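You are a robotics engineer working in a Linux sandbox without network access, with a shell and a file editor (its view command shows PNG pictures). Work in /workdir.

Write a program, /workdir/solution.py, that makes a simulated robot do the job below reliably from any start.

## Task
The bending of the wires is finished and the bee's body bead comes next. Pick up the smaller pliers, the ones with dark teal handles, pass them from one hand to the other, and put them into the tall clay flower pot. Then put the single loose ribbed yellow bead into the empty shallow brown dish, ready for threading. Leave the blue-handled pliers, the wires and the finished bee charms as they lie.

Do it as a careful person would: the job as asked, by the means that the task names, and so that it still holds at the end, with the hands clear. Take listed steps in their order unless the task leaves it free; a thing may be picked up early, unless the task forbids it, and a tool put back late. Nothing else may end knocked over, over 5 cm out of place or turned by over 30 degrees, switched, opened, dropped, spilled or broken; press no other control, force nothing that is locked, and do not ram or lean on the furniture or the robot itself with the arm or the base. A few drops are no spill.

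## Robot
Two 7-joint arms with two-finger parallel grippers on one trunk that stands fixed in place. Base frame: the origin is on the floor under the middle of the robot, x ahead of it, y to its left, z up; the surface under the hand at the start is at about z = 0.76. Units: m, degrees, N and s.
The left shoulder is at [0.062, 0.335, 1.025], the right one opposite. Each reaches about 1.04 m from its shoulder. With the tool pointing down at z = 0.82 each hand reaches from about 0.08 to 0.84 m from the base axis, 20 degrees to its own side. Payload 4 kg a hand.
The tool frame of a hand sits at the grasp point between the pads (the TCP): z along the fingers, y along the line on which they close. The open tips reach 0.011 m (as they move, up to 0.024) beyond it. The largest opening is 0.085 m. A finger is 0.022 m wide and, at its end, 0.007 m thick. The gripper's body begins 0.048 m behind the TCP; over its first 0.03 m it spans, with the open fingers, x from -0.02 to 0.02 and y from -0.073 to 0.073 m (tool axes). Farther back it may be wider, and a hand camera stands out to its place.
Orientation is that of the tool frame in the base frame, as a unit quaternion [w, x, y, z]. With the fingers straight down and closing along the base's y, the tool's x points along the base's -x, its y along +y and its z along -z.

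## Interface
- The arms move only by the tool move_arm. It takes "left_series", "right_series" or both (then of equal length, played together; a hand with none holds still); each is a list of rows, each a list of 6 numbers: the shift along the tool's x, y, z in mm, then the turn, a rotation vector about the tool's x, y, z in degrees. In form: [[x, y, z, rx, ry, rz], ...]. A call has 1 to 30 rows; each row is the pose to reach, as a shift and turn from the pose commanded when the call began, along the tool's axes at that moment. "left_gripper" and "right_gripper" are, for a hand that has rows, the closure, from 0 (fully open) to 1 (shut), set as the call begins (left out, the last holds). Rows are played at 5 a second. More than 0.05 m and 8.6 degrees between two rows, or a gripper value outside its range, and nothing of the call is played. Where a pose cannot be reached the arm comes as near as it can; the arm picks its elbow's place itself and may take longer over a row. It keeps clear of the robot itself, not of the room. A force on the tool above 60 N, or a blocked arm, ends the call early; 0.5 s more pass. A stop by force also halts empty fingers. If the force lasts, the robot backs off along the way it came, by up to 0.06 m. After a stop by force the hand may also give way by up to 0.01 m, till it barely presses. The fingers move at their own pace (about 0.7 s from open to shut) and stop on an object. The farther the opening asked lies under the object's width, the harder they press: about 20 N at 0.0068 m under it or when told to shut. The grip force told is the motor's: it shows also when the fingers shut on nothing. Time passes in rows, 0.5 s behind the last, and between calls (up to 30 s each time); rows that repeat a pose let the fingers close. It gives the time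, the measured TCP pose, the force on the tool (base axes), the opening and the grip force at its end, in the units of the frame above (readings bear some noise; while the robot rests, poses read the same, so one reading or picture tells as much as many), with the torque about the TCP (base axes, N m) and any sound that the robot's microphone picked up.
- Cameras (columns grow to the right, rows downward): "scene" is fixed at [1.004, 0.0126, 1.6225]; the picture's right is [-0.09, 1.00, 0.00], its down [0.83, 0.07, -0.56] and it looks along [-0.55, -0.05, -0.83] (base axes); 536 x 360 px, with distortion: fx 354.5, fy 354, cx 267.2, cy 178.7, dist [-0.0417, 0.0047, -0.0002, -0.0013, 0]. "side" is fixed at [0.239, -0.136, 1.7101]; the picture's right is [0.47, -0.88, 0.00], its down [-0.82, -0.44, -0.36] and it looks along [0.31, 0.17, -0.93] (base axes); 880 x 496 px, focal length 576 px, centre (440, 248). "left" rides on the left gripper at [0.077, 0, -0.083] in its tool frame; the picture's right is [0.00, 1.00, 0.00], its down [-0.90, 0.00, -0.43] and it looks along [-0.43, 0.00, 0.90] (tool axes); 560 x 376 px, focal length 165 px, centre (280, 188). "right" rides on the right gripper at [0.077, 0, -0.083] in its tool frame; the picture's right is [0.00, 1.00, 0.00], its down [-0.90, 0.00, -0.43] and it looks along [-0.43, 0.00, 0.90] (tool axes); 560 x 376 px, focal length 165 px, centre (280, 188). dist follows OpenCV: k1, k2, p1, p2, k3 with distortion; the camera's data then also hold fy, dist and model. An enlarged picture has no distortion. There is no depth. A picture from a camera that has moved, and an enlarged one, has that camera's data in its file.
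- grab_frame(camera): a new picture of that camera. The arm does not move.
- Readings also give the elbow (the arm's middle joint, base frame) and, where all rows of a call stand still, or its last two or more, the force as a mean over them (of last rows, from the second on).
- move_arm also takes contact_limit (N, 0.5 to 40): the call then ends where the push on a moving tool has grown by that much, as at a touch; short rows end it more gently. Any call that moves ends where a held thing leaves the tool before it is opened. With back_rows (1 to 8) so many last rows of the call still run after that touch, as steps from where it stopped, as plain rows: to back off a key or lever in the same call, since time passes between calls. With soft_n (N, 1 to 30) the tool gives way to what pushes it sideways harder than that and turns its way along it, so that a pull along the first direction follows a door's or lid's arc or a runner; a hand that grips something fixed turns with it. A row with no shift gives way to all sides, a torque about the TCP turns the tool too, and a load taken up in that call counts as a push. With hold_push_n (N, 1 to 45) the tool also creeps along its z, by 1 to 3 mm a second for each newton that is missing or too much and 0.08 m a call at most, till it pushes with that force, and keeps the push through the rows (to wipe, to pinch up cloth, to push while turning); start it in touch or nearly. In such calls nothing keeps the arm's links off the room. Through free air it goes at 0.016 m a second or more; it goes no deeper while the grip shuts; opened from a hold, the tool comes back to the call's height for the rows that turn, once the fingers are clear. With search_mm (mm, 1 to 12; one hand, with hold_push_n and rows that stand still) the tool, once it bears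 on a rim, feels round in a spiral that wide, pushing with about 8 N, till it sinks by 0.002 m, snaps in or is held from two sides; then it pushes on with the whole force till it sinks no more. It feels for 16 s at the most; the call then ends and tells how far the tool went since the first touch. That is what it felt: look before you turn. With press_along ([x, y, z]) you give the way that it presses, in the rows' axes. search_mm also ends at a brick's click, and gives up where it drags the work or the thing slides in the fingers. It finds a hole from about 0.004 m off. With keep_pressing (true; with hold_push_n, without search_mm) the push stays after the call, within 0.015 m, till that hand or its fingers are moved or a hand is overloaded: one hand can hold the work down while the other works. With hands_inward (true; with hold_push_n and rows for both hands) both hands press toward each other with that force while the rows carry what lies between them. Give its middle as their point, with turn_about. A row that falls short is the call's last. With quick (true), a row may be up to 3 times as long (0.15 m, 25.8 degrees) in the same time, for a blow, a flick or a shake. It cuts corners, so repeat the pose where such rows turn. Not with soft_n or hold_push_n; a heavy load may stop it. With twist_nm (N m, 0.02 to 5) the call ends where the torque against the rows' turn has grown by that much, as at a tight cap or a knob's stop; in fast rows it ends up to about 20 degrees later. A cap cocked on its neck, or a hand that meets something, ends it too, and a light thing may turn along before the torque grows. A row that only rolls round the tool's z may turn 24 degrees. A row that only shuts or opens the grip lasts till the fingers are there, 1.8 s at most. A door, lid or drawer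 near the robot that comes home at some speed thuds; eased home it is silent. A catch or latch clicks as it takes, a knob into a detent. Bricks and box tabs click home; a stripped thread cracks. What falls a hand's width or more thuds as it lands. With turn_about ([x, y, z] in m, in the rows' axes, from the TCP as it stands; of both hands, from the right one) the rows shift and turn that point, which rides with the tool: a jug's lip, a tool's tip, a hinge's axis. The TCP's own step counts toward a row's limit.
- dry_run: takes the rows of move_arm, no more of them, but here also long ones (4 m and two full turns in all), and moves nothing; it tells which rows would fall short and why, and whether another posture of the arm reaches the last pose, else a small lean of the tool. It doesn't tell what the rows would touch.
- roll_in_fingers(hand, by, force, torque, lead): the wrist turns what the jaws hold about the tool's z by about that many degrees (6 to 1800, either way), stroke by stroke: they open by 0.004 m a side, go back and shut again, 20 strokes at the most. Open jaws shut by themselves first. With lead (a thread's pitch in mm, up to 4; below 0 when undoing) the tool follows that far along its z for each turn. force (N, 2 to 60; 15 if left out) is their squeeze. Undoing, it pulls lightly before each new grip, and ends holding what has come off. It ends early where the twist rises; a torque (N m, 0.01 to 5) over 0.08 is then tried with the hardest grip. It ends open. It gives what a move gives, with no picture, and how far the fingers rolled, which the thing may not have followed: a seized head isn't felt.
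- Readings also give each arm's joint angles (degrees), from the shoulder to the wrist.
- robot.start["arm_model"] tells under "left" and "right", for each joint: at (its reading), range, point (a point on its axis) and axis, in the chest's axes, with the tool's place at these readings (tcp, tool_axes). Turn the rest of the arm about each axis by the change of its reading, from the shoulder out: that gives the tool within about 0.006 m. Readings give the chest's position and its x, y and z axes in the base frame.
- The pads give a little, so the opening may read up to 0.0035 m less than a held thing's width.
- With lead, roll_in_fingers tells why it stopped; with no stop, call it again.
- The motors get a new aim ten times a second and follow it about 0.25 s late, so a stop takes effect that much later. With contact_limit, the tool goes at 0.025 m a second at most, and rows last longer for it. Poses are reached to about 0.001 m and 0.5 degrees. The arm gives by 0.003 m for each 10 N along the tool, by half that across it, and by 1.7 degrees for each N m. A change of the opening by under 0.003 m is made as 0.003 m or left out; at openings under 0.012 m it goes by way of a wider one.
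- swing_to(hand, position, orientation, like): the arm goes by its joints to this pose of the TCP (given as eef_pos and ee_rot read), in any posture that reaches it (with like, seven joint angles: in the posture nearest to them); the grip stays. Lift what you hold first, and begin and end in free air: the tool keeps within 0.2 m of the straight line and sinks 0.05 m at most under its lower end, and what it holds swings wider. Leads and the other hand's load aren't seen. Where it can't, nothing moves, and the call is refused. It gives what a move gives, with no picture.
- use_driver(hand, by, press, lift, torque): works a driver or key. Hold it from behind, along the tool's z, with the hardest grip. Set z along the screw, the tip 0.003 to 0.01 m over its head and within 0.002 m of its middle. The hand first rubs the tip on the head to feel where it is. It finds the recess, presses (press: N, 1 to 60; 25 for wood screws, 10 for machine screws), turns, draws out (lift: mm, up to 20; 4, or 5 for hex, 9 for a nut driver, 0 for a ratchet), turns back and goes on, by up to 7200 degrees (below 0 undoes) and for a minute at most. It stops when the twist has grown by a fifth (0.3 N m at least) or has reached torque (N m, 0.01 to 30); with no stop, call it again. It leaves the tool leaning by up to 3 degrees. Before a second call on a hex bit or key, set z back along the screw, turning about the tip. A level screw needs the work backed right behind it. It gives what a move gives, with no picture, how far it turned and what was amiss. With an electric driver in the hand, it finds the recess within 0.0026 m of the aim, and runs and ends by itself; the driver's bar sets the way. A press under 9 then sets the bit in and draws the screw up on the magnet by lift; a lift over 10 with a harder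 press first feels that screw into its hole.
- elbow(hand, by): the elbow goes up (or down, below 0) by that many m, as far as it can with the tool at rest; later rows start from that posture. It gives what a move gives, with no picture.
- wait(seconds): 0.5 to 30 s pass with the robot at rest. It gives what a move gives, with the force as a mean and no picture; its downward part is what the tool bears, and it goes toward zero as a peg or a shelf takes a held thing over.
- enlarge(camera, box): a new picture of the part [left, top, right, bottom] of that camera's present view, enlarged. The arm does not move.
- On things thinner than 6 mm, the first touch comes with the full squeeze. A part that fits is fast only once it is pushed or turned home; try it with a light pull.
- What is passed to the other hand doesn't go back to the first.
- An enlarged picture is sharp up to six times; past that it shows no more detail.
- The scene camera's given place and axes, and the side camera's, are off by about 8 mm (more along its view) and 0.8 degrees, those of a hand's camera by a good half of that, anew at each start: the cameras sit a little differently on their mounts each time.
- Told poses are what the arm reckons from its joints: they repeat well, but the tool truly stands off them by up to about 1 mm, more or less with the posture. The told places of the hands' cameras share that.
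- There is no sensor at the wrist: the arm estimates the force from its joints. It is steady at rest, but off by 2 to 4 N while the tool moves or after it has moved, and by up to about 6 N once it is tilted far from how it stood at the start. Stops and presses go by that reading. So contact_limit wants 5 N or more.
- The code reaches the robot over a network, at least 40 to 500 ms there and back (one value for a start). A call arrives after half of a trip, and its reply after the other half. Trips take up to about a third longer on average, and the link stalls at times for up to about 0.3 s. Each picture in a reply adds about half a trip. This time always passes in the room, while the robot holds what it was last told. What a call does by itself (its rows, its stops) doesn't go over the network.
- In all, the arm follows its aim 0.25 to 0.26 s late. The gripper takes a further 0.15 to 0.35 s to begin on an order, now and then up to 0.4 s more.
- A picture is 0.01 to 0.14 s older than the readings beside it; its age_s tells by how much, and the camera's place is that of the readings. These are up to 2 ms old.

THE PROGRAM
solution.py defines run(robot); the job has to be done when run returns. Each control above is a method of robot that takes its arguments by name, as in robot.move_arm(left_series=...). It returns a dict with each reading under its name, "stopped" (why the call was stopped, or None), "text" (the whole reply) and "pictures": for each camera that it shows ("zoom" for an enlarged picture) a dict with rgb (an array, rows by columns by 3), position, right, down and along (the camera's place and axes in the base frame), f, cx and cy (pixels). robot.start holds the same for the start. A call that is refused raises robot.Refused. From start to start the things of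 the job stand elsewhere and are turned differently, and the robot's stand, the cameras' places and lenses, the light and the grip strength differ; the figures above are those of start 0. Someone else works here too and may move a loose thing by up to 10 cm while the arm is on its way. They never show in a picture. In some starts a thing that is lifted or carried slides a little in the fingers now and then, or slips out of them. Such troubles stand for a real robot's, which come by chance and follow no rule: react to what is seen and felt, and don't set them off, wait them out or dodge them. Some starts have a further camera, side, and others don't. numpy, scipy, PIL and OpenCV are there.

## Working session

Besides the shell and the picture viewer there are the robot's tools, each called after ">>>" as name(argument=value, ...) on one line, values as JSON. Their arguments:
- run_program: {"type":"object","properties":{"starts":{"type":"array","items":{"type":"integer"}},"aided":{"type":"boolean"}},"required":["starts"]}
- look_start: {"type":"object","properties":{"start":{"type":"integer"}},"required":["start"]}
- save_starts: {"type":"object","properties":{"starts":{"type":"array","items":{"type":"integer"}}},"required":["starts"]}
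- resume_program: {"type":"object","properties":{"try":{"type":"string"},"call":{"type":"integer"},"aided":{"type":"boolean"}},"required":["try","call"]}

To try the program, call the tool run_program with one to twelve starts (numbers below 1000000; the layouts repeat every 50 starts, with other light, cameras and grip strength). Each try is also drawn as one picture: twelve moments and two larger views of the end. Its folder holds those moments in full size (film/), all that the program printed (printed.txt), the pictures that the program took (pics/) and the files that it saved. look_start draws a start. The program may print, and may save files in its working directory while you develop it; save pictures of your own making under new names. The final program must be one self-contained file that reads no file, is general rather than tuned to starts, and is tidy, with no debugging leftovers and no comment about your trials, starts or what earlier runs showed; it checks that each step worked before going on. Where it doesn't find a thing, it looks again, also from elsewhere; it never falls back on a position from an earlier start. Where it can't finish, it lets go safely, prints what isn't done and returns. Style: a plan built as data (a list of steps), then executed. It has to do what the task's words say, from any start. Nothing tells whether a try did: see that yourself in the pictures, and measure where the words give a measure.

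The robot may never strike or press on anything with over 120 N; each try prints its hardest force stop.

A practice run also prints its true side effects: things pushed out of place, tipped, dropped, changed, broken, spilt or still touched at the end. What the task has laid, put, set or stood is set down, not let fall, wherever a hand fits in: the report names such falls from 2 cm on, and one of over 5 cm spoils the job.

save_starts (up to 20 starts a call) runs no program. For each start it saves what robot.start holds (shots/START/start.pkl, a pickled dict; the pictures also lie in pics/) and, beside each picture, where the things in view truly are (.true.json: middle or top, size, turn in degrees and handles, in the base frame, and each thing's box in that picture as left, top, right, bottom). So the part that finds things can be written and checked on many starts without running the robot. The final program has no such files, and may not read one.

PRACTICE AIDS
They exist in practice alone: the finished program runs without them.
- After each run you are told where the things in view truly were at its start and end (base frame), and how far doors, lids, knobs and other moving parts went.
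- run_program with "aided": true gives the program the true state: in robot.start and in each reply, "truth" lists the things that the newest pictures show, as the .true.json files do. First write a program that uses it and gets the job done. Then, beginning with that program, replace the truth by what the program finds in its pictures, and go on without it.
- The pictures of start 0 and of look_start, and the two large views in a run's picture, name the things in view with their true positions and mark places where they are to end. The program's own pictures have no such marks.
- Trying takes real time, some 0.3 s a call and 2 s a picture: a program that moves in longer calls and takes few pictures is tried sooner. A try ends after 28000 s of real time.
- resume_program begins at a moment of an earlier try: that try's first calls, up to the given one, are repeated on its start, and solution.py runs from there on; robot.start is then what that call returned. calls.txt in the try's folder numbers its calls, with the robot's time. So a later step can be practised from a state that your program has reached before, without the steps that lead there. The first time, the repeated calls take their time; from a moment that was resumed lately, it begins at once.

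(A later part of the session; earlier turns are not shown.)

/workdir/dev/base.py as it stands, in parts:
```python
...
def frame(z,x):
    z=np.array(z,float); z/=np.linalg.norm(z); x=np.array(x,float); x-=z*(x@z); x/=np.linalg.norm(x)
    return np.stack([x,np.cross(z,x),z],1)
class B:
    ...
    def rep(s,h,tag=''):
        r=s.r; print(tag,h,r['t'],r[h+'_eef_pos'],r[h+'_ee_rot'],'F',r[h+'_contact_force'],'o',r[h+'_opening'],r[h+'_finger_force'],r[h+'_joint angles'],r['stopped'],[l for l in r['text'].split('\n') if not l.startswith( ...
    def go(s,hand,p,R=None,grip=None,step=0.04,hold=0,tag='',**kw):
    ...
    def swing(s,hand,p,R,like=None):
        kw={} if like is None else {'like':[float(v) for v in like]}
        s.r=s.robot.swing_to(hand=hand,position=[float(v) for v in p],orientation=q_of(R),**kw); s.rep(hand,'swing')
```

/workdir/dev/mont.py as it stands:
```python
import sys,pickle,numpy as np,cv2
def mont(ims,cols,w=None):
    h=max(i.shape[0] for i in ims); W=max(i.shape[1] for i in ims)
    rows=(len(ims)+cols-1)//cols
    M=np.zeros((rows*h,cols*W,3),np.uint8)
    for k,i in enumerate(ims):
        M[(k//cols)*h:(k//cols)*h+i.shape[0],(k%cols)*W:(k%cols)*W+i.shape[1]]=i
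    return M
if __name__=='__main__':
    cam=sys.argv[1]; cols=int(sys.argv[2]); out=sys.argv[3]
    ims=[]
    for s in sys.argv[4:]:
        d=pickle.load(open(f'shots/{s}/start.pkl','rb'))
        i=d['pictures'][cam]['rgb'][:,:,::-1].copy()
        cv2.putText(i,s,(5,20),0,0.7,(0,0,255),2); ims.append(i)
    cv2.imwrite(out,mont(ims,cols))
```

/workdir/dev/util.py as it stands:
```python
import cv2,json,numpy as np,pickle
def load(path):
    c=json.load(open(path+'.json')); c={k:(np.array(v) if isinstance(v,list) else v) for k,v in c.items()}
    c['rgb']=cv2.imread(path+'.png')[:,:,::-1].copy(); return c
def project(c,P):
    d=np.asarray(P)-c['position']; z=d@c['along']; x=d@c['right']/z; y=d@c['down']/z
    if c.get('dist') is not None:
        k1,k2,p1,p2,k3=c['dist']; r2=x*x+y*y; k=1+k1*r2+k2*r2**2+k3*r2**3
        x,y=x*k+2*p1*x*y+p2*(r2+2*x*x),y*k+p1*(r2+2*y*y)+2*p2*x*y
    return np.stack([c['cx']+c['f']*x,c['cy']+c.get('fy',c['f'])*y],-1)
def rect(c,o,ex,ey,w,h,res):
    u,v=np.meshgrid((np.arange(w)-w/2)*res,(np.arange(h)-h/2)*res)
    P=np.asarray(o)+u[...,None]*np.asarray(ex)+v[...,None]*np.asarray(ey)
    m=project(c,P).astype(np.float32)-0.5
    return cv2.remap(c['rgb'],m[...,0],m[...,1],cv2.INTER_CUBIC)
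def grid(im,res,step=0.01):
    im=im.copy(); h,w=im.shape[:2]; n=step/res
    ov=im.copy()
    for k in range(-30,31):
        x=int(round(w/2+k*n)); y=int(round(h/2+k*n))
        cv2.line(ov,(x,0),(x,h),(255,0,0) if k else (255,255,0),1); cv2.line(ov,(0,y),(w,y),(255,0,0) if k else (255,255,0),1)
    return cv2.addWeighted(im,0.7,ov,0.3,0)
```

View /tmp/a.png

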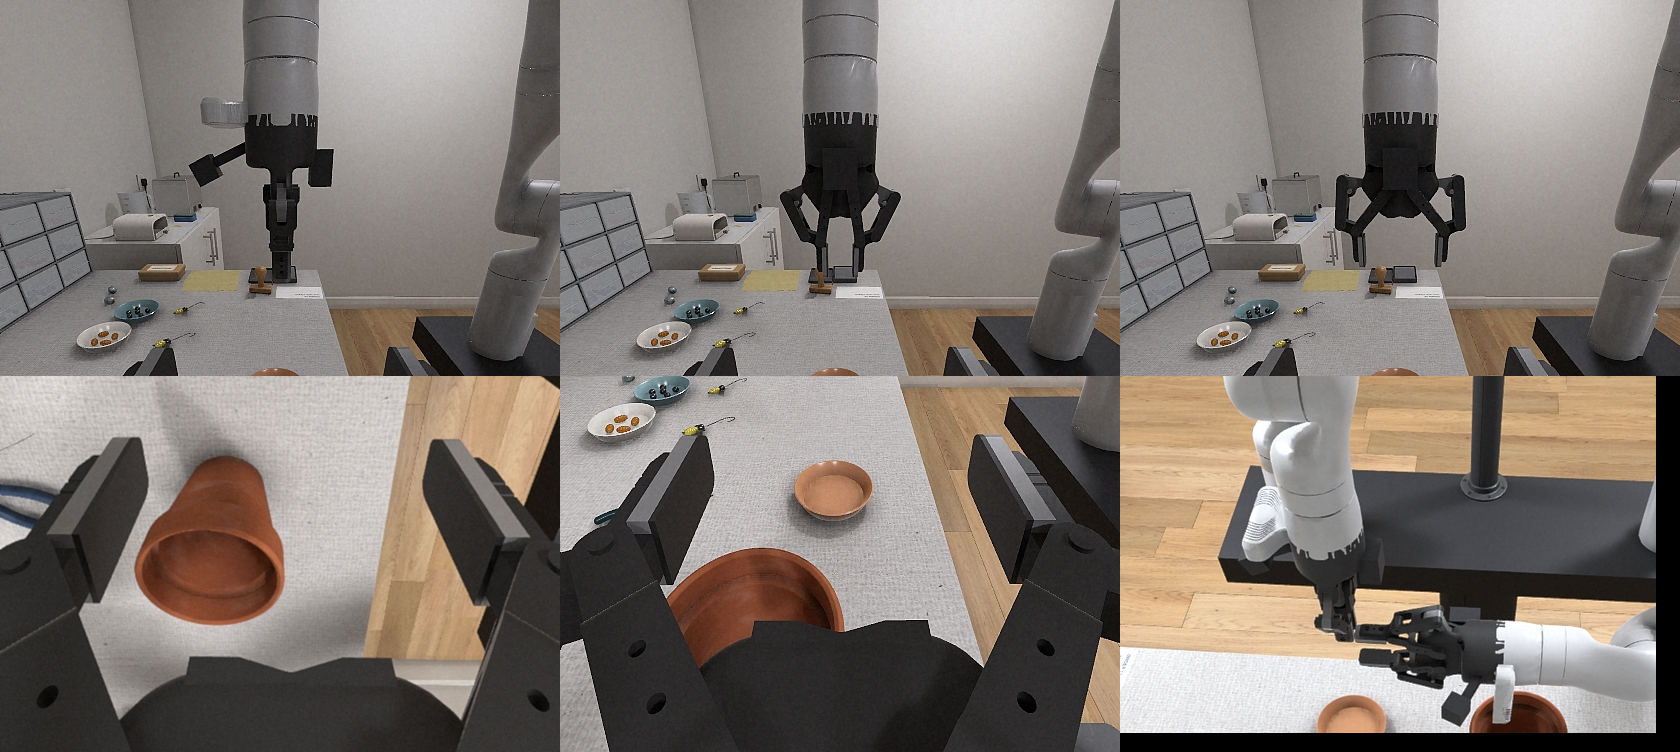

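```bash
cd /workdir; python3 - <<'E'
import sys; sys.path.insert(0,'dev')
from util import *
from mont import mont
ims=[]
for n in ['022_zoom','025_zoom','027_zoom']:
    c=load('runs/005_start0/pics/'+n)
    ims.append(grid(rect(c,[0.4996,-0.1504,1.0+0.1],[1,0,0],[0,0,-1],560,720,0.0004),0.0004)[:,:,::-1])
cv2.imwrite('/tmp/a.png',mont(ims,3))
E
```

```text
(no output)
```

View /tmp/a.png

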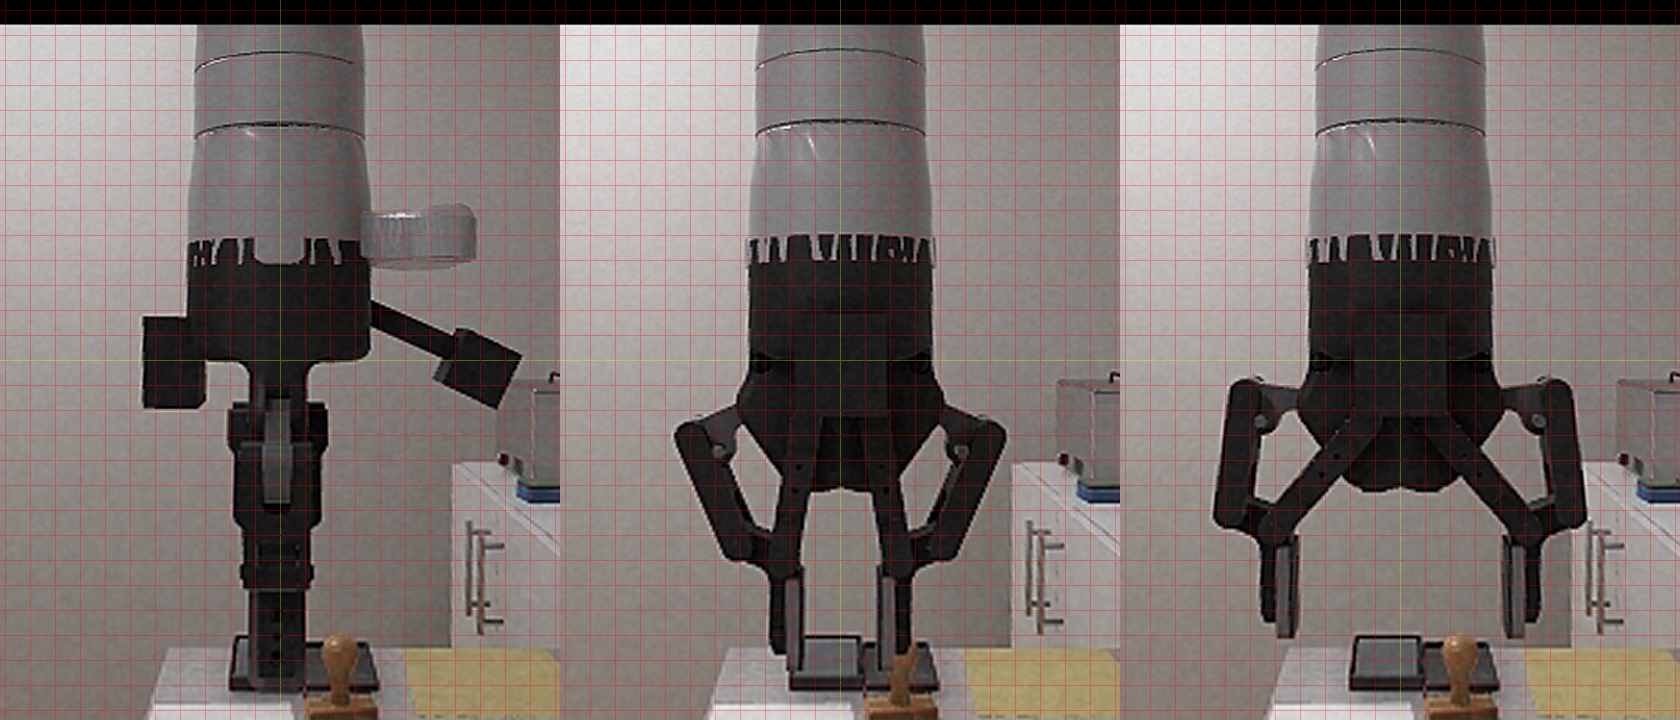

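```bash
cd /workdir; cat > dev/truth.py <<'E'
import json,glob,numpy as np
def truth(s):
    th={}
    for f in glob.glob(f'/workdir/shots/{s}/pics/*.true.json'):
        for t in json.load(open(f))['things']: th.setdefault(t['name'],t)
    return th
def pliers_pose(t):
    a=np.radians(t['yaw']-11.3); ex=np.array([np.cos(a),np.sin(a)]); ey=np.array([-ex[1],ex[0]])
    return np.array(t['centre'][:2])+0.0205*ex+0.0095*ey,a
E
python3 - <<'E'
import sys; sys.path.insert(0,'dev')
from truth import *
from scipy.spatial.transform import Rotation as Rot
S=np.array([0.058,-0.334,1.025]); SL=S*[1,-1,1]
def best(p,a,rmax,S=S,L=0.727):
    out=None
    for th in range(-55,56,1):
        for ro in np.arange(-rmax,rmax+1,1):
            R=Rot.from_euler('ZYX',[a,np.radians(th),np.radians(180+ro)]).as_matrix()
            tcp=np.array([*p,0.762])-R[:,2]*0.0237+[0,0,0.011*abs(np.sin(np.radians(th)))]
            if np.linalg.norm(tcp-0.3095*R[:,2]-S)<L:
                c=abs(th)+3*abs(ro)
                if out is None or c<out[0]: out=(int(c),th,int(ro))
    return out and out[1:]
for s in range(50):
    T=truth(s); p,a=pliers_pose(T['round nose pliers']); ex=np.array([np.cos(a),np.sin(a)]); ey=np.array([-ex[1],ex[0]])
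    d=p-S[:2]; phi=(np.degrees(a-np.arctan2(d[1],d[0]))+180)%360-180
    b=T['ribbed bead']; bp=np.array(b['centre'][:2]); ba=np.radians(b['yaw'])
    j=best(p,a,8)
    print(s,'r %.2f phi %4d'%(np.linalg.norm(d),phi),'J',j,*(['H',[best(p-0.035*ex+k*0.021*ey,a-k*np.radians(28),8) for k in(1,-1)]] if j is None or abs(j[0])>30 else []),'   bead R %.2f'%np.linalg.norm(bp-S[:2]),best(bp,ba,8),'L %.2f'%np.linalg.norm(bp-SL[:2]),best(bp,ba,8,SL))
E
```

```text
0 r 0.67 phi -158 J (0, 0)    bead R 0.80 (15, 0) L 0.85 None
1 r 0.69 phi  146 J (0, 0)    bead R 0.82 (17, 0) L 0.88 (35, 0)
2 r 0.90 phi  174 J (32, 0) H [(53, 0), (45, 0)]    bead R 0.68 (0, 0) L 0.73 (0, -1)
3 r 0.93 phi   71 J None H [(-54, -2), None]    bead R 0.79 (-13, 0) L 0.69 (0, 0)
4 r 0.72 phi   52 J (0, 0)    bead R 0.77 (-16, 3) L 0.75 (-6, 0)
5 r 0.76 phi  131 J (9, 0)    bead R 0.72 (0, 0) L 0.89 (49, 0)
6 r 0.76 phi  120 J (15, 0)    bead R 0.77 (-2, -7) L 0.76 (12, 0)
7 r 0.76 phi   70 J (-6, -5)    bead R 0.60 (0, 0) L 0.47 (0, 0)
8 r 0.67 phi  157 J (0, 0)    bead R 0.82 (-39, 0) L 0.98 (-55, 0)
9 r 0.72 phi  -58 J (0, 0)    bead R 0.81 (15, 0) L 0.90 (48, 7)
10 r 0.68 phi  -47 J (0, 0)    bead R 0.77 (-9, 0) L 0.91 (-46, 0)
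11 r 0.79 phi  160 J (13, 0)    bead R 0.66 (0, 0) L 0.83 None
12 r 0.90 phi  -42 J (-54, 1) H [None, (-26, 0)]    bead R 0.80 (-15, 0) L 0.79 (-14, 0)
13 r 0.74 phi   98 J (2, -2)    bead R 0.71 (0, 0) L 0.77 (-11, 0)
14 r 0.81 phi -151 J (17, 0)    bead R 0.67 (0, 0) L 0.69 (0, 0)
15 r 0.67 phi -100 J (0, 0)    bead R 0.75 (6, 0) L 0.76 (0, 7)
16 r 0.88 phi  -97 J None H [None, None]    bead R 0.74 (-5, 0) L 0.79 (-12, 0)
17 r 0.73 phi -124 J (3, 0)    bead R 0.71 (0, 0) L 0.70 (0, 0)
18 r 0.90 phi  -29 J (-39, 0) H [None, (-25, 0)]    bead R 0.74 (-3, 0) L 0.80 None
19 r 0.94 phi  -68 J None H [None, (-53, 2)]    bead R 0.76 (-12, 0) L 0.86 (-25, 0)
20 r 0.81 phi  -85 J None H [(28, 8), (-24, 0)]    bead R 0.71 (0, 0) L 0.87 None
21 r 0.82 phi  -13 J (-18, 0)    bead R 0.68 (0, 0) L 0.70 (0, 0)
22 r 0.69 phi    8 J (0, 0)    bead R 0.86 None L 0.91 None
23 r 0.84 phi  -51 J (-38, 0) H [None, (-15, 0)]    bead R 0.84 None L 0.93 (55, -4)
24 r 0.73 phi  148 J (3, 0)    bead R 0.87 None L 0.93 None
25 r 0.70 phi  -75 J (0, 0)    bead R 0.70 (0, 0) L 0.76 (8, 0)
26 r 0.63 phi -172 J (0, 0)    bead R 0.70 (0, 0) L 0.78 (-13, 0)
27 r 0.69 phi  170 J (0, 0)    bead R 0.87 (-28, 0) L 0.93 None
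28 r 0.91 phi   16 J (-37, 0) H [(-28, 0), (-54, -1)]    bead R 0.72 (0, 0) L 0.67 (0, 0)
29 r 0.75 phi  148 J (6, 0)    bead R 0.51 (0, 0) L 0.50 (0, 0)
30 r 0.72 phi -126 J (0, 0)    bead R 0.80 (-14, 0) L 1.00 None
31 r 0.70 phi -171 J (0, 0)    bead R 0.77 (-18, 0) L 0.84 (-22, 0)
32 r 0.90 phi  158 J (34, 0) H [(55, -8), (40, 0)]    bead R 0.73 (2, 0) L 0.79 (18, 0)
33 r 0.95 phi   59 J None H [(-46, 0), None]    bead R 0.65 (0, 0) L 0.72 (0, 0)
34 r 0.87 phi -137 J (42, 0) H [(36, 0), None]    bead R 0.76 (7, 0) L 0.96 (54, 5)
35 r 0.90 phi  -94 J None H [None, None]    bead R 0.71 (0, 0) L 0.73 (-1, 0)
36 r 0.81 phi   92 J None H [(-17, -7), (31, -6)]    bead R 0.72 (0, 0) L 0.91 (47, 0)
37 r 0.84 phi  -36 J (-28, 0)    bead R 0.91 None L 0.77 (-11, 0)
38 r 0.78 phi   55 J (-18, 0)    bead R 0.81 (-15, 0) L 0.90 None
39 r 0.75 phi  -68 J (-10, 2)    bead R 0.77 (9, 0) L 0.74 (4, 0)
40 r 0.86 phi  161 J (26, 0)    bead R 0.82 (-18, 0) L 0.89 (-43, 0)
41 r 0.76 phi  -18 J (-8, 0)    bead R 0.66 (0, 0) L 0.82 (18, 0)
42 r 0.97 phi  -27 J (-54, 4) H [None, (-37, 0)]    bead R 0.76 (-13, 0) L 0.82 None
43 r 0.72 phi -131 J (1, 0)    bead R 0.81 (-30, 5) L 0.95 (-47, 0)
44 r 0.79 phi   58 J (-28, 0)    bead R 0.54 (0, 0) L 0.70 (0, 0)
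45 r 0.83 phi -107 J None H [(37, 0), None]    bead R 0.71 (0, 0) L 0.87 None
46 r 0.83 phi   36 J (-25, 0)    bead R 0.58 (0, 0) L 0.68 (0, 0)
47 r 0.80 phi   37 J (-17, 0)    bead R 0.72 (0, 0) L 0.90 (48, 5)
48 r 0.71 phi   14 J (0, 0)    bead R 0.84 (-21, 0) L 0.75 (-9, 0)
49 r 0.83 phi  121 J (27, -6)    bead R 0.81 (-22, 0) L 0.91 None
```

```bash
cd /workdir; cat dev/base.py > solution.py; cat >> solution.py <<'E'
def tr(r):
    return {t['name']:t for t in r['truth']}
def show(r):
    for t in r['truth']:
        if 'plier' in t['name'] or 'ribbed' in t['name']: print('   T',t)
def run(robot):
    b=B(robot); T=tr(robot.start)
    t=T['round nose pliers']
    a=np.radians(t['yaw']-11.3); ex=np.array([np.cos(a),np.sin(a),0]); ey=np.array([-ex[1],ex[0],0])
    p=np.array(t['centre'])+0.0205*ex+0.0095*ey; p[2]=0.76
    R=frame([0,0,-1],-ex)
    b.swing('right',p+[0,0,0.2],R)
    b.go('right',p+[0,0,0.06],R,0.55)
    robot.enlarge(camera='right',box=[160,100,400,320])
    b.go('right',p+[0,0,0.0252],R,step=0.01)
    robot.enlarge(camera='right',box=[160,100,400,320])
    b.go('right',None,None,1.0,hold=5)
    show(robot.enlarge(camera='right',box=[160,100,400,320]))
    b.go('right',p+[0,0,0.12],R,step=0.02)
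    show(robot.enlarge(camera='right',box=[160,100,400,320]))
    # handover
    s=np.sqrt(.5)
    xP=np.array([0,-s,-s]); zP=np.array([0,-s,s]); yP=np.cross(zP,xP); O=np.array([0.5,-0.12,0.93])
    Rg=frame(-zP,-xP)
    b.go('right',p+[0,0,0.2],R)
    b.go('right',O+zP*0.0202,Rg)
    show(robot.enlarge(camera='right',box=[160,100,400,320]))
    Rt=frame(xP,yP)
    print(yP)
    G=O-0.081*xP+0.02*yP
    b.swing('left',G-0.09*xP,Rt)
    show(robot.enlarge(camera='left',box=[160,100,400,320]))
    b.go('left',G,Rt,0.5,step=0.02)
    show(robot.enlarge(camera='right',box=[160,100,400,320]))
    b.go('left',None,None,1.0,hold=5); b.rep('right')
    show(robot.enlarge(camera='right',box=[160,100,400,320]))
    b.go('right',None,None,0.5,hold=4); b.rep('left')
    b.go('right',O+zP*0.08,Rg)
    show(robot.enlarge(camera='right',box=[160,100,400,320]))
    show(robot.enlarge(camera='left',box=[160,100,400,320]))
    b.go('right',[0.45,-0.3,1.05],Rg)
    c=np.array(T['clay plant pot']['centre'])
    Rd=frame([0,0,-1],[1,0,0]) if yP[0]>0 else frame([0,0,-1],[-1,0,0])
    b.go('left',G+[0,0,0.05],Rd)
    b.go('left',[c[0]+0.02*yP[0],c[1],1.03],Rd)
    show(robot.enlarge(camera='left',box=[160,100,400,320]))
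    b.go('left',[c[0]+0.02*yP[0],c[1],0.92],Rd,step=0.02)
    b.go('left',[c[0]+0.02*yP[0],c[1],0.88],Rd,step=0.003,contact_limit=5)
    show(robot.enlarge(camera='left',box=[160,100,400,320]))
    b.go('left',None,None,0.6,hold=4)
    b.go('left',[c[0]+0.02*yP[0],c[1],0.97],Rd,step=0.01)
    show(robot.enlarge(camera='left',box=[160,100,400,320]))
E
```

```text
(no output)
```

>>> run_program(starts=[0], aided=true)

```text
start 0: the program ran to its end; ended at 65 s after 32 calls; force stops 0; side effects: none; picture: runs/006_start0/film.png
truly, at the start (base frame, m): round nose pliers middle [0.714, -0.126, 0.764], turned -131.0 degrees; clay plant pot middle [0.56, 0.066, 0.816], turned 176.0 degrees; ribbed bead middle [0.81, -0.057, 0.766], turned -143.0 degrees; bead dish middle [0.51, -0.166, 0.771], turned 108.0 degrees
truly, at the end (base frame, m): round nose pliers middle [0.539, 0.069, 0.828], turned -4.0 degrees; clay plant pot middle [0.56, 0.066, 0.816], turned 176.0 degrees; ribbed bead middle [0.81, -0.057, 0.766], turned -143.0 degrees; bead dish middle [0.51, -0.166, 0.771], turned 108.0 degrees; pliers handle middle [0.565, 0.069, 0.847], turned to 22.6 degrees (shut 0.0, open 23.0); long nose pliers middle [0.821, 0.073, 0.765], turned -20.0 degrees; pliers handle middle [0.816, 0.096, 0.765], turned to 0.0 degrees (shut 0.0, open 34.0); curved wire middle [0.833, 0.03, 0.76]; rubber stamp middle [0.555, -0.572, 0.799], turned -10.0 degrees; order card middle [0.45, -0.568, 0.76], turned -2.0 degrees; bee charm middle [0.719, -0.327, 0.765], turned -55.0 degrees; hooked wire middle [0.934, 0.018, 0.76]; bee charm middle [0.726, -0.469, 0.765], turned -42.0 degrees; stock drawer middle [0.596, -0.35, 0.633], slid to 0.0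 (shut 0.0, open 0.32)
truly, parts that move: pliers handle turns from 0 (shut) to 23 (open) degrees: 22.6 at the start, 22.6 to 22.6 on the way, 22.6 at the end; pliers handle turns from 0 (shut) to 34 (open) degrees: 0 at the start, 0 to 0 on the way, 0 at the end; stock drawer slides from 0 (shut) to 320 (open) mm: 0 at the start, 0 to 0 on the way, 0 at the end; pliers handle turns from 0 (shut) to 23 (open) degrees: -0 at the start, -0 to -0 on the way, -0 at the end; pliers handle turns from 0 (shut) to 23 (open) degrees: -0 at the start, -0 to -0 on the way, -0 at the end; pliers handle turns from 0 (shut) to 23 (open) degrees: -0 at the start, -0 to -0 on the way, -0 at the end; pliers handle turns from 0 (shut) to 23 (open) degrees: -0 at the start, -0 to -0 on the way, -0 at the end; pliers handle turns from 0 (shut) to 23 (open) degrees: -0 at the start, -0 to -0 on the way, -0 at the end
, 0.8897] [-0.002, 1.0, 0.0, 0.002] F [0.3, 0.3, 1.3] o 0.0096 19.8 [37.7, 45.3, 21.7, 69.8, -16.2, 67.8, -15.9] stopped in row 14 (left hand): the force on the tool changed by as much as was asked; the commanded pose now lies on the row's line, as far along as the tool got ["stopped in row 14 (left hand): the force on the tool changed by as much as was asked; the commanded pose now lies on the row's line, as far along as the tool got"]
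   T {'name': 'round nose pliers', 'centre': [0.543, 0.068, 0.829], 'size': [0.134, 0.032, 0.01], 'yaw': -3.0, 'tilt': 90, 'foot_top_z': [0.761, 0.898], 'handles': [[0.539, 0.068, 0.867]]}
   T {'name': 'ribbed bead', 'centre': [0.81, -0.057, 0.766], 'size': [0.02, 0.011, 0.011], 'yaw': -143.0, 'tilt': 0, 'foot_top_z': [0.76, 0.771]}
   T {'name': 'pliers handle', 'centre': [0.571, 0.067, 0.846], 'moves': 'turns', 'axis': [0.03, 1.0, 0.0], 'pivot': [0.558, 0.067, 0.812], 'now': 22.6, 'shut_open': [0.0, 23.0]}
   T {'name': 'long nose pliers', 'centre': [0.821, 0.073, 0.765], 'size': [0.17, 0.038, 0.012], 'yaw': -20.0, 'tilt': 1, 'foot_top_z': [0.758, 0.773], 'handles': [[0.78, 0.097, 0.766]]}
   T {'name': 'pliers handle', 'centre': [0.816, 0.096, 0.765], 'moves': 'turns', 'axis': [-0.02, 0.01, -1.0], 'pivot': [0.846, 0.073, 0.765], 'now': 0.0, 'shut_open': [0.0, 34.0]}
 left 60.8 [0.5801, 0.0666, 0.8896] [-0.002, 1.0, 0.0, 0.001] F [-0.1, 0.0, 0.7] o 0.0335 0.0 [37.7, 45.3, 21.6, 69.7, -16.2, 67.9, -15.9] None []
 left 63.6 [0.5801, 0.0664, 0.971] [0.003, 1.0, 0.0, 0.002] F [-0.6, 0.0, -0.2] o 0.0341 0.0 [37.0, 41.2, 21.9, 61.9, -14.7, 79.1, -17.4] None []
   T {'name': 'round nose pliers', 'centre': [0.539, 0.069, 0.828], 'size': [0.134, 0.032, 0.01], 'yaw': -4.0, 'tilt': 89, 'foot_top_z': [0.76, 0.896], 'handles': [[0.532, 0.07, 0.866]]}
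   T {'name': 'ribbed bead', 'centre': [0.81, -0.057, 0.766], 'size': [0.02, 0.011, 0.011], 'yaw': -143.0, 'tilt': 0, 'foot_top_z': [0.76, 0.771]}
   T {'name': 'pliers handle', 'centre': [0.565, 0.069, 0.847], 'moves': 'turns', 'axis': [0.03, 1.0, -0.02], 'pivot': [0.555, 0.068, 0.812], 'now': 22.6, 'shut_open': [0.0, 23.0]}
   T {'name': 'long nose pliers', 'centre': [0.821, 0.073, 0.765], 'size': [0.17, 0.038, 0.012], 'yaw': -20.0, 'tilt': 1, 'foot_top_z': [0.758, 0.773], 'handles': [[0.78, 0.097, 0.766]]}
   T {'name': 'pliers handle', 'centre': [0.816, 0.096, 0.765], 'moves': 'turns', 'axis': [-0.02, 0.01, -1.0], 'pivot': [0.846, 0.073, 0.765], 'now': 0.0, 'shut_open': [0.0, 34.0]}
```

```bash
cd /workdir; grep -v "ribbed\|long nose\|34.0" runs/006_start0/printed.txt | sed "s/'size': \[0.134, 0.032, 0.01\], //; s/'name': //" | cut -c1-175; python3 - <<'E'
import cv2,sys,glob
sys.path.insert(0,'dev')
from mont import mont
fs=[f for f in sorted(glob.glob('runs/006_start0/pics/*zoom.png'))]
cv2.imwrite('/tmp/a.png',mont([cv2.imread(f)[:,:412] for f in fs],5))
E
```

```text
swing right 6.5 [0.7034, -0.1461, 0.9604] [-0.002, 0.946, 0.325, 0.001] F [1.3, 0.1, 0.4] o 0.0853 0.0 [18.2, 57.4, 10.9, 29.3, -9.5, 93.7, 25.0] None []
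 right 8.9 [0.7033, -0.147, 0.8191] [0.0, 0.947, 0.321, -0.002] F [-0.2, -0.5, -0.7] o 0.0385 0.1 [19.9, 61.7, 12.1, 46.4, -11.2, 72.9, 26.8] None []
 right 11.5 [0.7041, -0.1456, 0.7854] [0.001, 0.947, 0.321, 0.002] F [0.8, 0.3, 0.6] o 0.0385 0.0 [20.0, 63.6, 11.7, 48.6, -11.2, 68.4, 26.9] None []
 right 15.0 [0.7038, -0.1455, 0.7856] [0.001, 0.947, 0.321, 0.002] F [0.7, -0.1, 0.4] o 0.0143 19.6 [20.1, 63.6, 11.8, 48.7, -11.2, 68.4, 26.8] None []
   T {'round nose pliers', 'centre': [0.719, -0.124, 0.764], 'yaw': -143.0, 'tilt': 1, 'foot_top_z': [0.758, 0.771], 'handles': [[0.753, -0.108, 0.765]]}
   T {'pliers handle', 'centre': [0.741, -0.13, 0.765], 'moves': 'turns', 'axis': [0.01, 0.01, -1.0], 'pivot': [0.707, -0.143, 0.764], 'now': -0.0, 'shut_open': [0.0, 23.0]}
 right 17.7 [0.7039, -0.1468, 0.8803] [0.001, 0.946, 0.326, 0.0] F [0.4, 0.0, -1.1] o 0.0143 20.0 [19.4, 58.7, 11.7, 41.4, -9.9, 80.6, 26.3] None []
   T {'round nose pliers', 'centre': [0.718, -0.124, 0.859], 'yaw': -142.0, 'tilt': 1, 'foot_top_z': [0.853, 0.865], 'handles': [[0.753, -0.109, 0.86]]}
   T {'pliers handle', 'centre': [0.741, -0.131, 0.859], 'moves': 'turns', 'axis': [0.01, 0.01, -1.0], 'pivot': [0.707, -0.144, 0.859], 'now': -0.0, 'shut_open': [0.0, 23.0]}
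 right 20.0 [0.7034, -0.1451, 0.9601] [0.001, 0.947, 0.322, -0.002] F [0.4, 0.5, -0.7] o 0.0143 19.7 [18.5, 57.8, 11.5, 28.5, -9.7, 94.3, 24.5] None []
 right 23.1 [0.4995, -0.1351, 0.9445] [-0.272, 0.652, 0.652, 0.274] F [0.9, 0.6, 1.1] o 0.0143 19.7 [-20.8, 34.1, -25.6, 103.3, -41.0, 52.4, 117.0] None []
   T {'round nose pliers', 'centre': [0.492, -0.102, 0.946], 'yaw': -91.0, 'tilt': 46, 'foot_top_z': [0.895, 0.998], 'handles': [[0.501, -0.076, 0.973]]}
   T {'pliers handle', 'centre': [0.511, -0.093, 0.956], 'moves': 'turns', 'axis': [0.01, 0.72, -0.7], 'pivot': [0.5, -0.117, 0.931], 'now': -0.0, 'shut_open': [0.0, 23.0]}
[1. 0. 0.]
swing left 31.7 [0.5206, 0.0014, 1.051] [0.381, 0.925, -0.003, 0.0] F [-1.6, -1.0, 1.7] o 0.0853 0.0 [18.0, 26.5, 7.1, 88.2, -52.8, 66.1, 11.5] None []
   T {'round nose pliers', 'centre': [0.492, -0.102, 0.946], 'yaw': -91.0, 'tilt': 46, 'foot_top_z': [0.895, 0.997], 'handles': [[0.501, -0.076, 0.972]]}
   T {'pliers handle', 'centre': [0.511, -0.093, 0.955], 'moves': 'turns', 'axis': [0.01, 0.72, -0.7], 'pivot': [0.501, -0.117, 0.931], 'now': -0.0, 'shut_open': [0.0, 23.0]}
 left 34.8 [0.5194, -0.0634, 0.9872] [0.383, 0.924, 0.004, 0.0] F [-2.3, -0.5, 1.0] o 0.0432 0.0 [23.1, 32.8, 3.8, 90.7, -57.8, 54.7, 14.0] None []
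   T {'round nose pliers', 'centre': [0.492, -0.102, 0.946], 'yaw': -91.0, 'tilt': 46, 'foot_top_z': [0.895, 0.997], 'handles': [[0.501, -0.076, 0.972]]}
   T {'pliers handle', 'centre': [0.511, -0.093, 0.955], 'moves': 'turns', 'axis': [0.01, 0.71, -0.7], 'pivot': [0.501, -0.117, 0.931], 'now': -0.0, 'shut_open': [0.0, 23.0]}
 left 38.3 [0.5195, -0.0631, 0.9872] [0.383, 0.924, 0.004, 0.001] F [-1.9, 0.1, 0.9] o 0.0096 19.9 [23.2, 32.7, 3.9, 90.6, -57.6, 54.7, 13.8] None []
 right 38.3 [0.5001, -0.1355, 0.9442] [-0.271, 0.653, 0.652, 0.272] F [0.6, -1.8, 0.6] o 0.0143 20.0 [-20.6, 34.2, -25.4, 103.1, -40.8, 52.5, 116.7] None []
   T {'round nose pliers', 'centre': [0.492, -0.102, 0.946], 'yaw': -91.0, 'tilt': 46, 'foot_top_z': [0.895, 0.998], 'handles': [[0.501, -0.077, 0.973]]}
   T {'pliers handle', 'centre': [0.511, -0.093, 0.956], 'moves': 'turns', 'axis': [0.01, 0.72, -0.69], 'pivot': [0.501, -0.117, 0.931], 'now': -0.0, 'shut_open': [0.0, 23.0]}
 right 41.7 [0.5002, -0.1344, 0.9439] [-0.272, 0.653, 0.653, 0.272] F [0.4, -0.6, 0.6] o 0.0429 0.0 [-20.5, 34.2, -25.5, 103.1, -40.9, 52.4, 116.7] None ['heard: thud']
 left 41.7 [0.5195, -0.0634, 0.9872] [0.383, 0.924, 0.004, 0.001] F [-1.1, -0.1, 0.7] o 0.0096 20.1 [23.1, 32.7, 3.8, 90.7, -57.7, 54.6, 14.0] None ['heard: thud']
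 right 43.1 [0.5, -0.1769, 0.9866] [-0.271, 0.653, 0.652, 0.273] F [0.5, 0.7, 0.1] o 0.0429 0.0 [-25.4, 30.2, -24.4, 99.4, -38.2, 62.0, 114.9] None []
   T {'round nose pliers', 'centre': [0.484, -0.105, 0.944], 'yaw': -62.0, 'tilt': 45, 'foot_top_z': [0.892, 0.995], 'handles': [[0.479, -0.079, 0.97]]}
   T {'pliers handle', 'centre': [0.511, -0.094, 0.956], 'moves': 'turns', 'axis': [0.03, 0.71, -0.71], 'pivot': [0.499, -0.118, 0.932], 'now': 22.6, 'shut_open': [0.0, 23.0]}
   T {'round nose pliers', 'centre': [0.484, -0.105, 0.944], 'yaw': -62.0, 'tilt': 45, 'foot_top_z': [0.892, 0.995], 'handles': [[0.479, -0.079, 0.97]]}
   T {'pliers handle', 'centre': [0.511, -0.093, 0.956], 'moves': 'turns', 'axis': [0.03, 0.71, -0.71], 'pivot': [0.499, -0.118, 0.932], 'now': 22.6, 'shut_open': [0.0, 23.0]}
 right 46.6 [0.4507, -0.3, 1.051] [-0.269, 0.654, 0.655, 0.267] F [0.0, 0.9, 0.2] o 0.0429 0.1 [-40.7, 23.3, -21.2, 95.2, -33.4, 82.1, 120.5] None []
 left 49.1 [0.5201, -0.0625, 1.0379] [0.001, 1.0, 0.0, -0.001] F [-0.6, 1.1, -0.2] o 0.0096 20.0 [48.0, 44.1, 22.0, 43.5, -15.3, 94.4, -33.1] None []
 left 51.0 [0.5805, 0.0657, 1.0299] [0.003, 1.0, -0.001, -0.001] F [-0.9, -0.1, 1.0] o 0.0096 20.0 [35.7, 40.2, 21.5, 52.4, -14.1, 89.3, -18.7] None []
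   T {'round nose pliers', 'centre': [0.544, 0.067, 0.969], 'yaw': -3.0, 'tilt': 90, 'foot_top_z': [0.9, 1.037], 'handles': [[0.54, 0.067, 1.006]]}
   T {'pliers handle', 'centre': [0.571, 0.066, 0.986], 'moves': 'turns', 'axis': [0.03, 1.0, -0.01], 'pivot': [0.56, 0.066, 0.952], 'now': 22.6, 'shut_open': [0.0, 23.0]}
 left 54.0 [0.5807, 0.0661, 0.919] [-0.002, 1.0, 0.0, 0.001] F [-0.7, -0.4, -0.4] o 0.0096 20.0 [37.8, 43.8, 22.3, 67.0, -15.8, 72.0, -16.3] None []
 left 57.7 [0.5802, 0.0667, 0.8897] [-0.002, 1.0, 0.0, 0.002] F [0.3, 0.3, 1.3] o 0.0096 19.8 [37.7, 45.3, 21.7, 69.8, -16.2, 67.8, -15.9] stopped in row 14 (left hand): the f
   T {'round nose pliers', 'centre': [0.543, 0.068, 0.829], 'yaw': -3.0, 'tilt': 90, 'foot_top_z': [0.761, 0.898], 'handles': [[0.539, 0.068, 0.867]]}
   T {'pliers handle', 'centre': [0.571, 0.067, 0.846], 'moves': 'turns', 'axis': [0.03, 1.0, 0.0], 'pivot': [0.558, 0.067, 0.812], 'now': 22.6, 'shut_open': [0.0, 23.0]}
 left 60.8 [0.5801, 0.0666, 0.8896] [-0.002, 1.0, 0.0, 0.001] F [-0.1, 0.0, 0.7] o 0.0335 0.0 [37.7, 45.3, 21.6, 69.7, -16.2, 67.9, -15.9] None []
 left 63.6 [0.5801, 0.0664, 0.971] [0.003, 1.0, 0.0, 0.002] F [-0.6, 0.0, -0.2] o 0.0341 0.0 [37.0, 41.2, 21.9, 61.9, -14.7, 79.1, -17.4] None []
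   T {'round nose pliers', 'centre': [0.539, 0.069, 0.828], 'yaw': -4.0, 'tilt': 89, 'foot_top_z': [0.76, 0.896], 'handles': [[0.532, 0.07, 0.866]]}
   T {'pliers handle', 'centre': [0.565, 0.069, 0.847], 'moves': 'turns', 'axis': [0.03, 1.0, -0.02], 'pivot': [0.555, 0.068, 0.812], 'now': 22.6, 'shut_open': [0.0, 23.0]}
```

View /tmp/a.png

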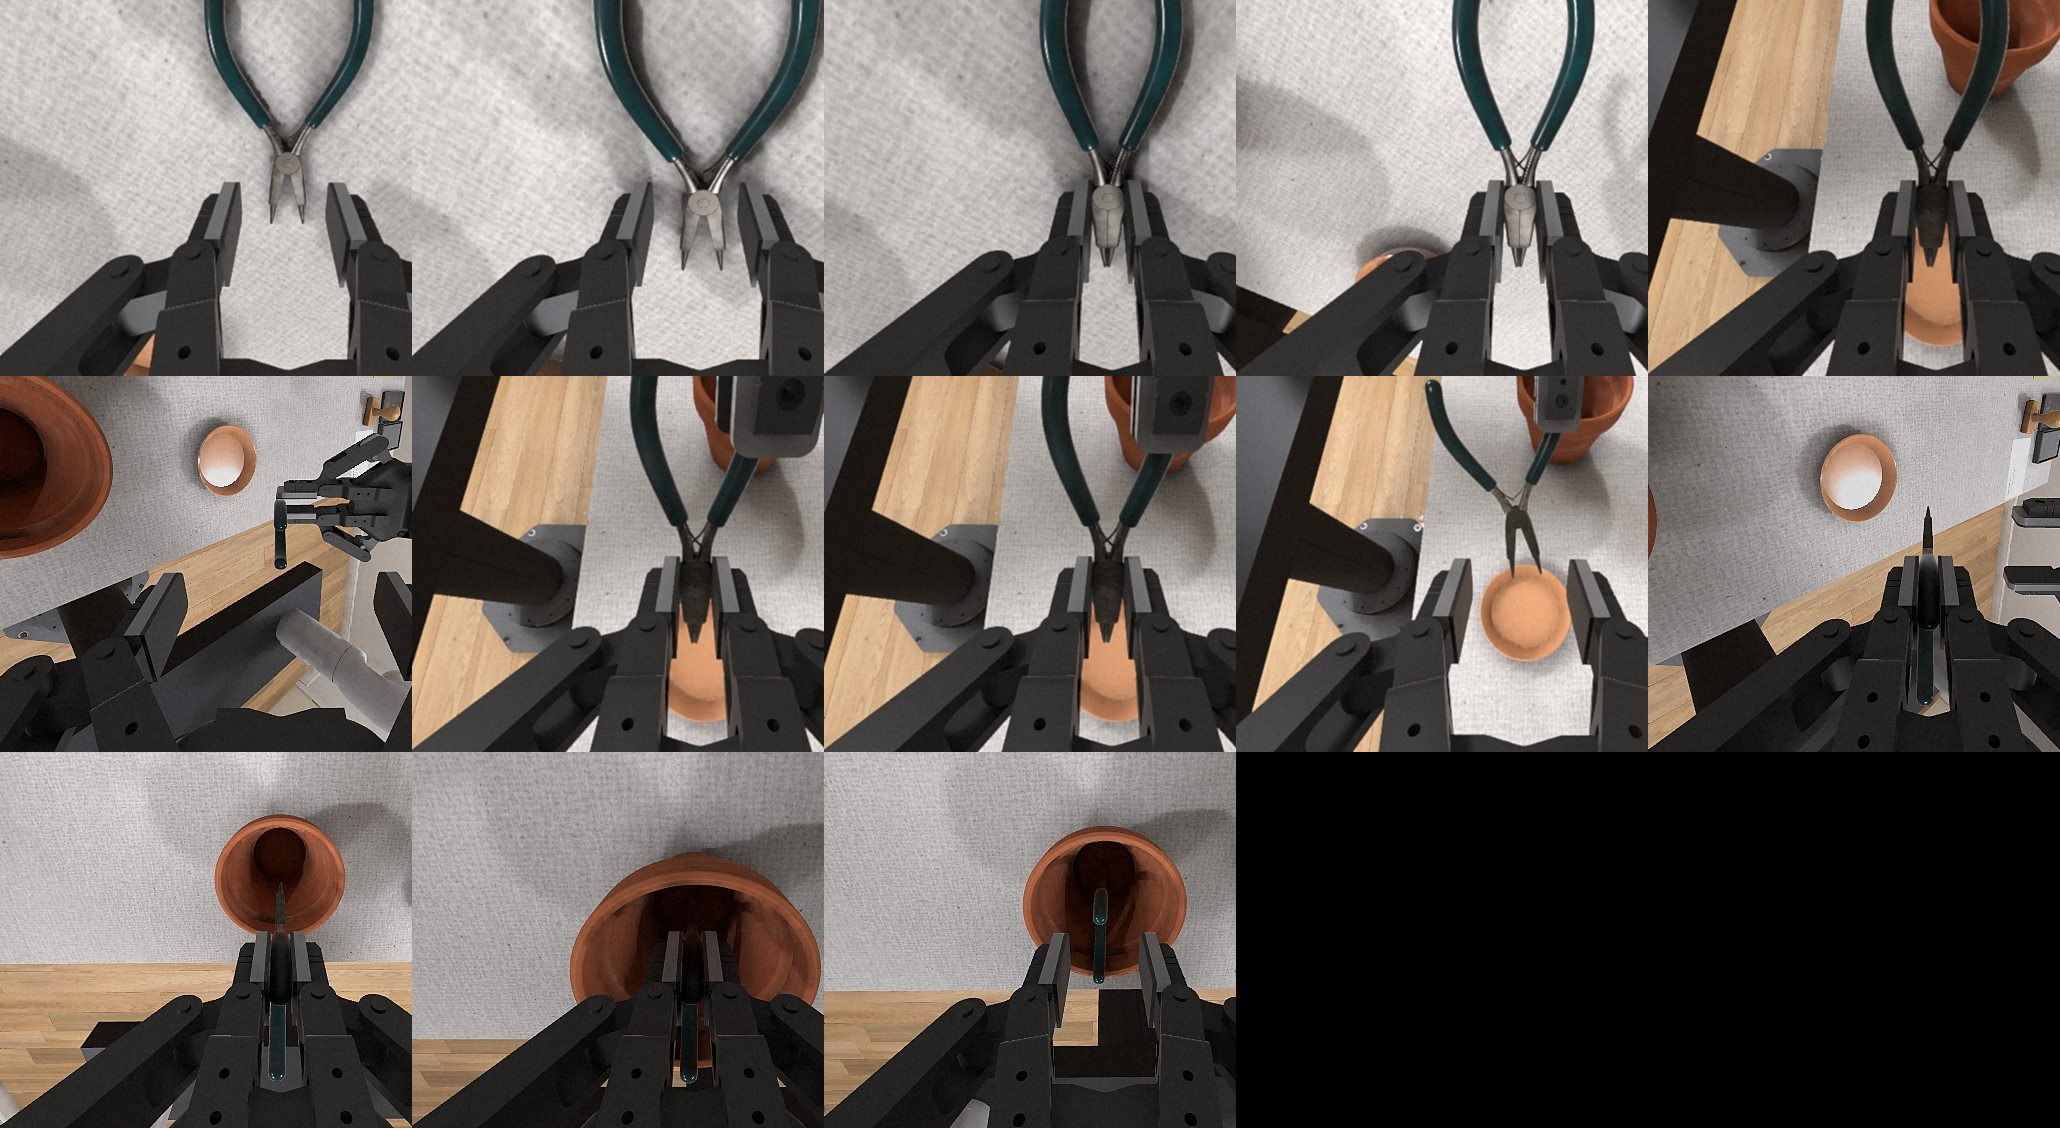

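```bash
cd /workdir; cat > dev/colors.py <<'E'
import sys; sys.path.insert(0,'dev')
from util import *; from truth import *
import collections
st=collections.defaultdict(list)
def samp(im,uv):
    uv=np.asarray(uv,np.float32).reshape(-1,1,2)-0.5
    return cv2.remap(im,uv[...,0],uv[...,1],cv2.INTER_LINEAR).reshape(-1,3)
tiles=collections.defaultdict(list)
for s in range(50):
    d=pickle.load(open(f'shots/{s}/start.pkl','rb')); T=truth(s)
    for cam in('side','scene','right'):
        c=d['pictures'][cam]; im=c['rgb'].astype(np.float32); h,w=im.shape[:2]
        g=np.stack(np.meshgrid(np.arange(.45,.9,.01),np.arange(-.3,.3,.01),[.76]),-1).reshape(-1,3)
        uv=project(c,g); ok=(uv>1).all(1)&(uv<[w-1,h-1]).all(1); v=samp(im,uv[ok]); v=v[(v.sum(1)>250)&(v.min(1)>0.7*v.max(1))]; wb=np.median(v,0)
        st[cam,'wb'].append([np.log(wb[0]/wb[1]),np.log(wb[2]/wb[1]),wb[1]])
        p,a=pliers_pose(T['round nose pliers'])
        for n,cen,res in (('pl',[*(p-0.02*np.array([np.cos(a),np.sin(a)])),.765],.0016),('bead',T['ribbed bead']['centre'],.0008),('dish',T['bead dish']['centre'],.0016)):
            r=rect(c,cen,[0,-1,0],[-1,0,0],100,100,res)
            tiles[cam,n].append(np.clip(r*(wb[1]/wb),0,255).astype(np.uint8)[:,:,::-1])
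for k,v in st.items(): print(k,np.round(np.percentile(v,[0,5,50,95,100],axis=0),2).T.tolist())
from mont import mont
cv2.imwrite('/tmp/a.png',np.vstack([mont(tiles[c,n],17) for c,n in[('scene','pl'),('scene','bead'),('scene','dish'),('side','pl')]]))
E
python3 dev/colors.py
```

```text
('side', 'wb') [[-0.02, -0.01, 0.04, 0.07, 0.12], [-0.1, -0.1, -0.04, -0.0, 0.02], [164.23, 172.36, 184.0, 213.43, 219.48]]
('scene', 'wb') [[-0.02, -0.01, 0.03, 0.08, 0.12], [-0.13, -0.1, -0.05, -0.0, 0.01], [136.55, 162.99, 181.85, 213.75, 221.52]]
('right', 'wb') [[-0.04, -0.01, 0.04, 0.09, 0.22], [-0.13, -0.1, -0.05, -0.01, 0.03], [149.67, 160.03, 186.34, 208.35, 212.89]]
```

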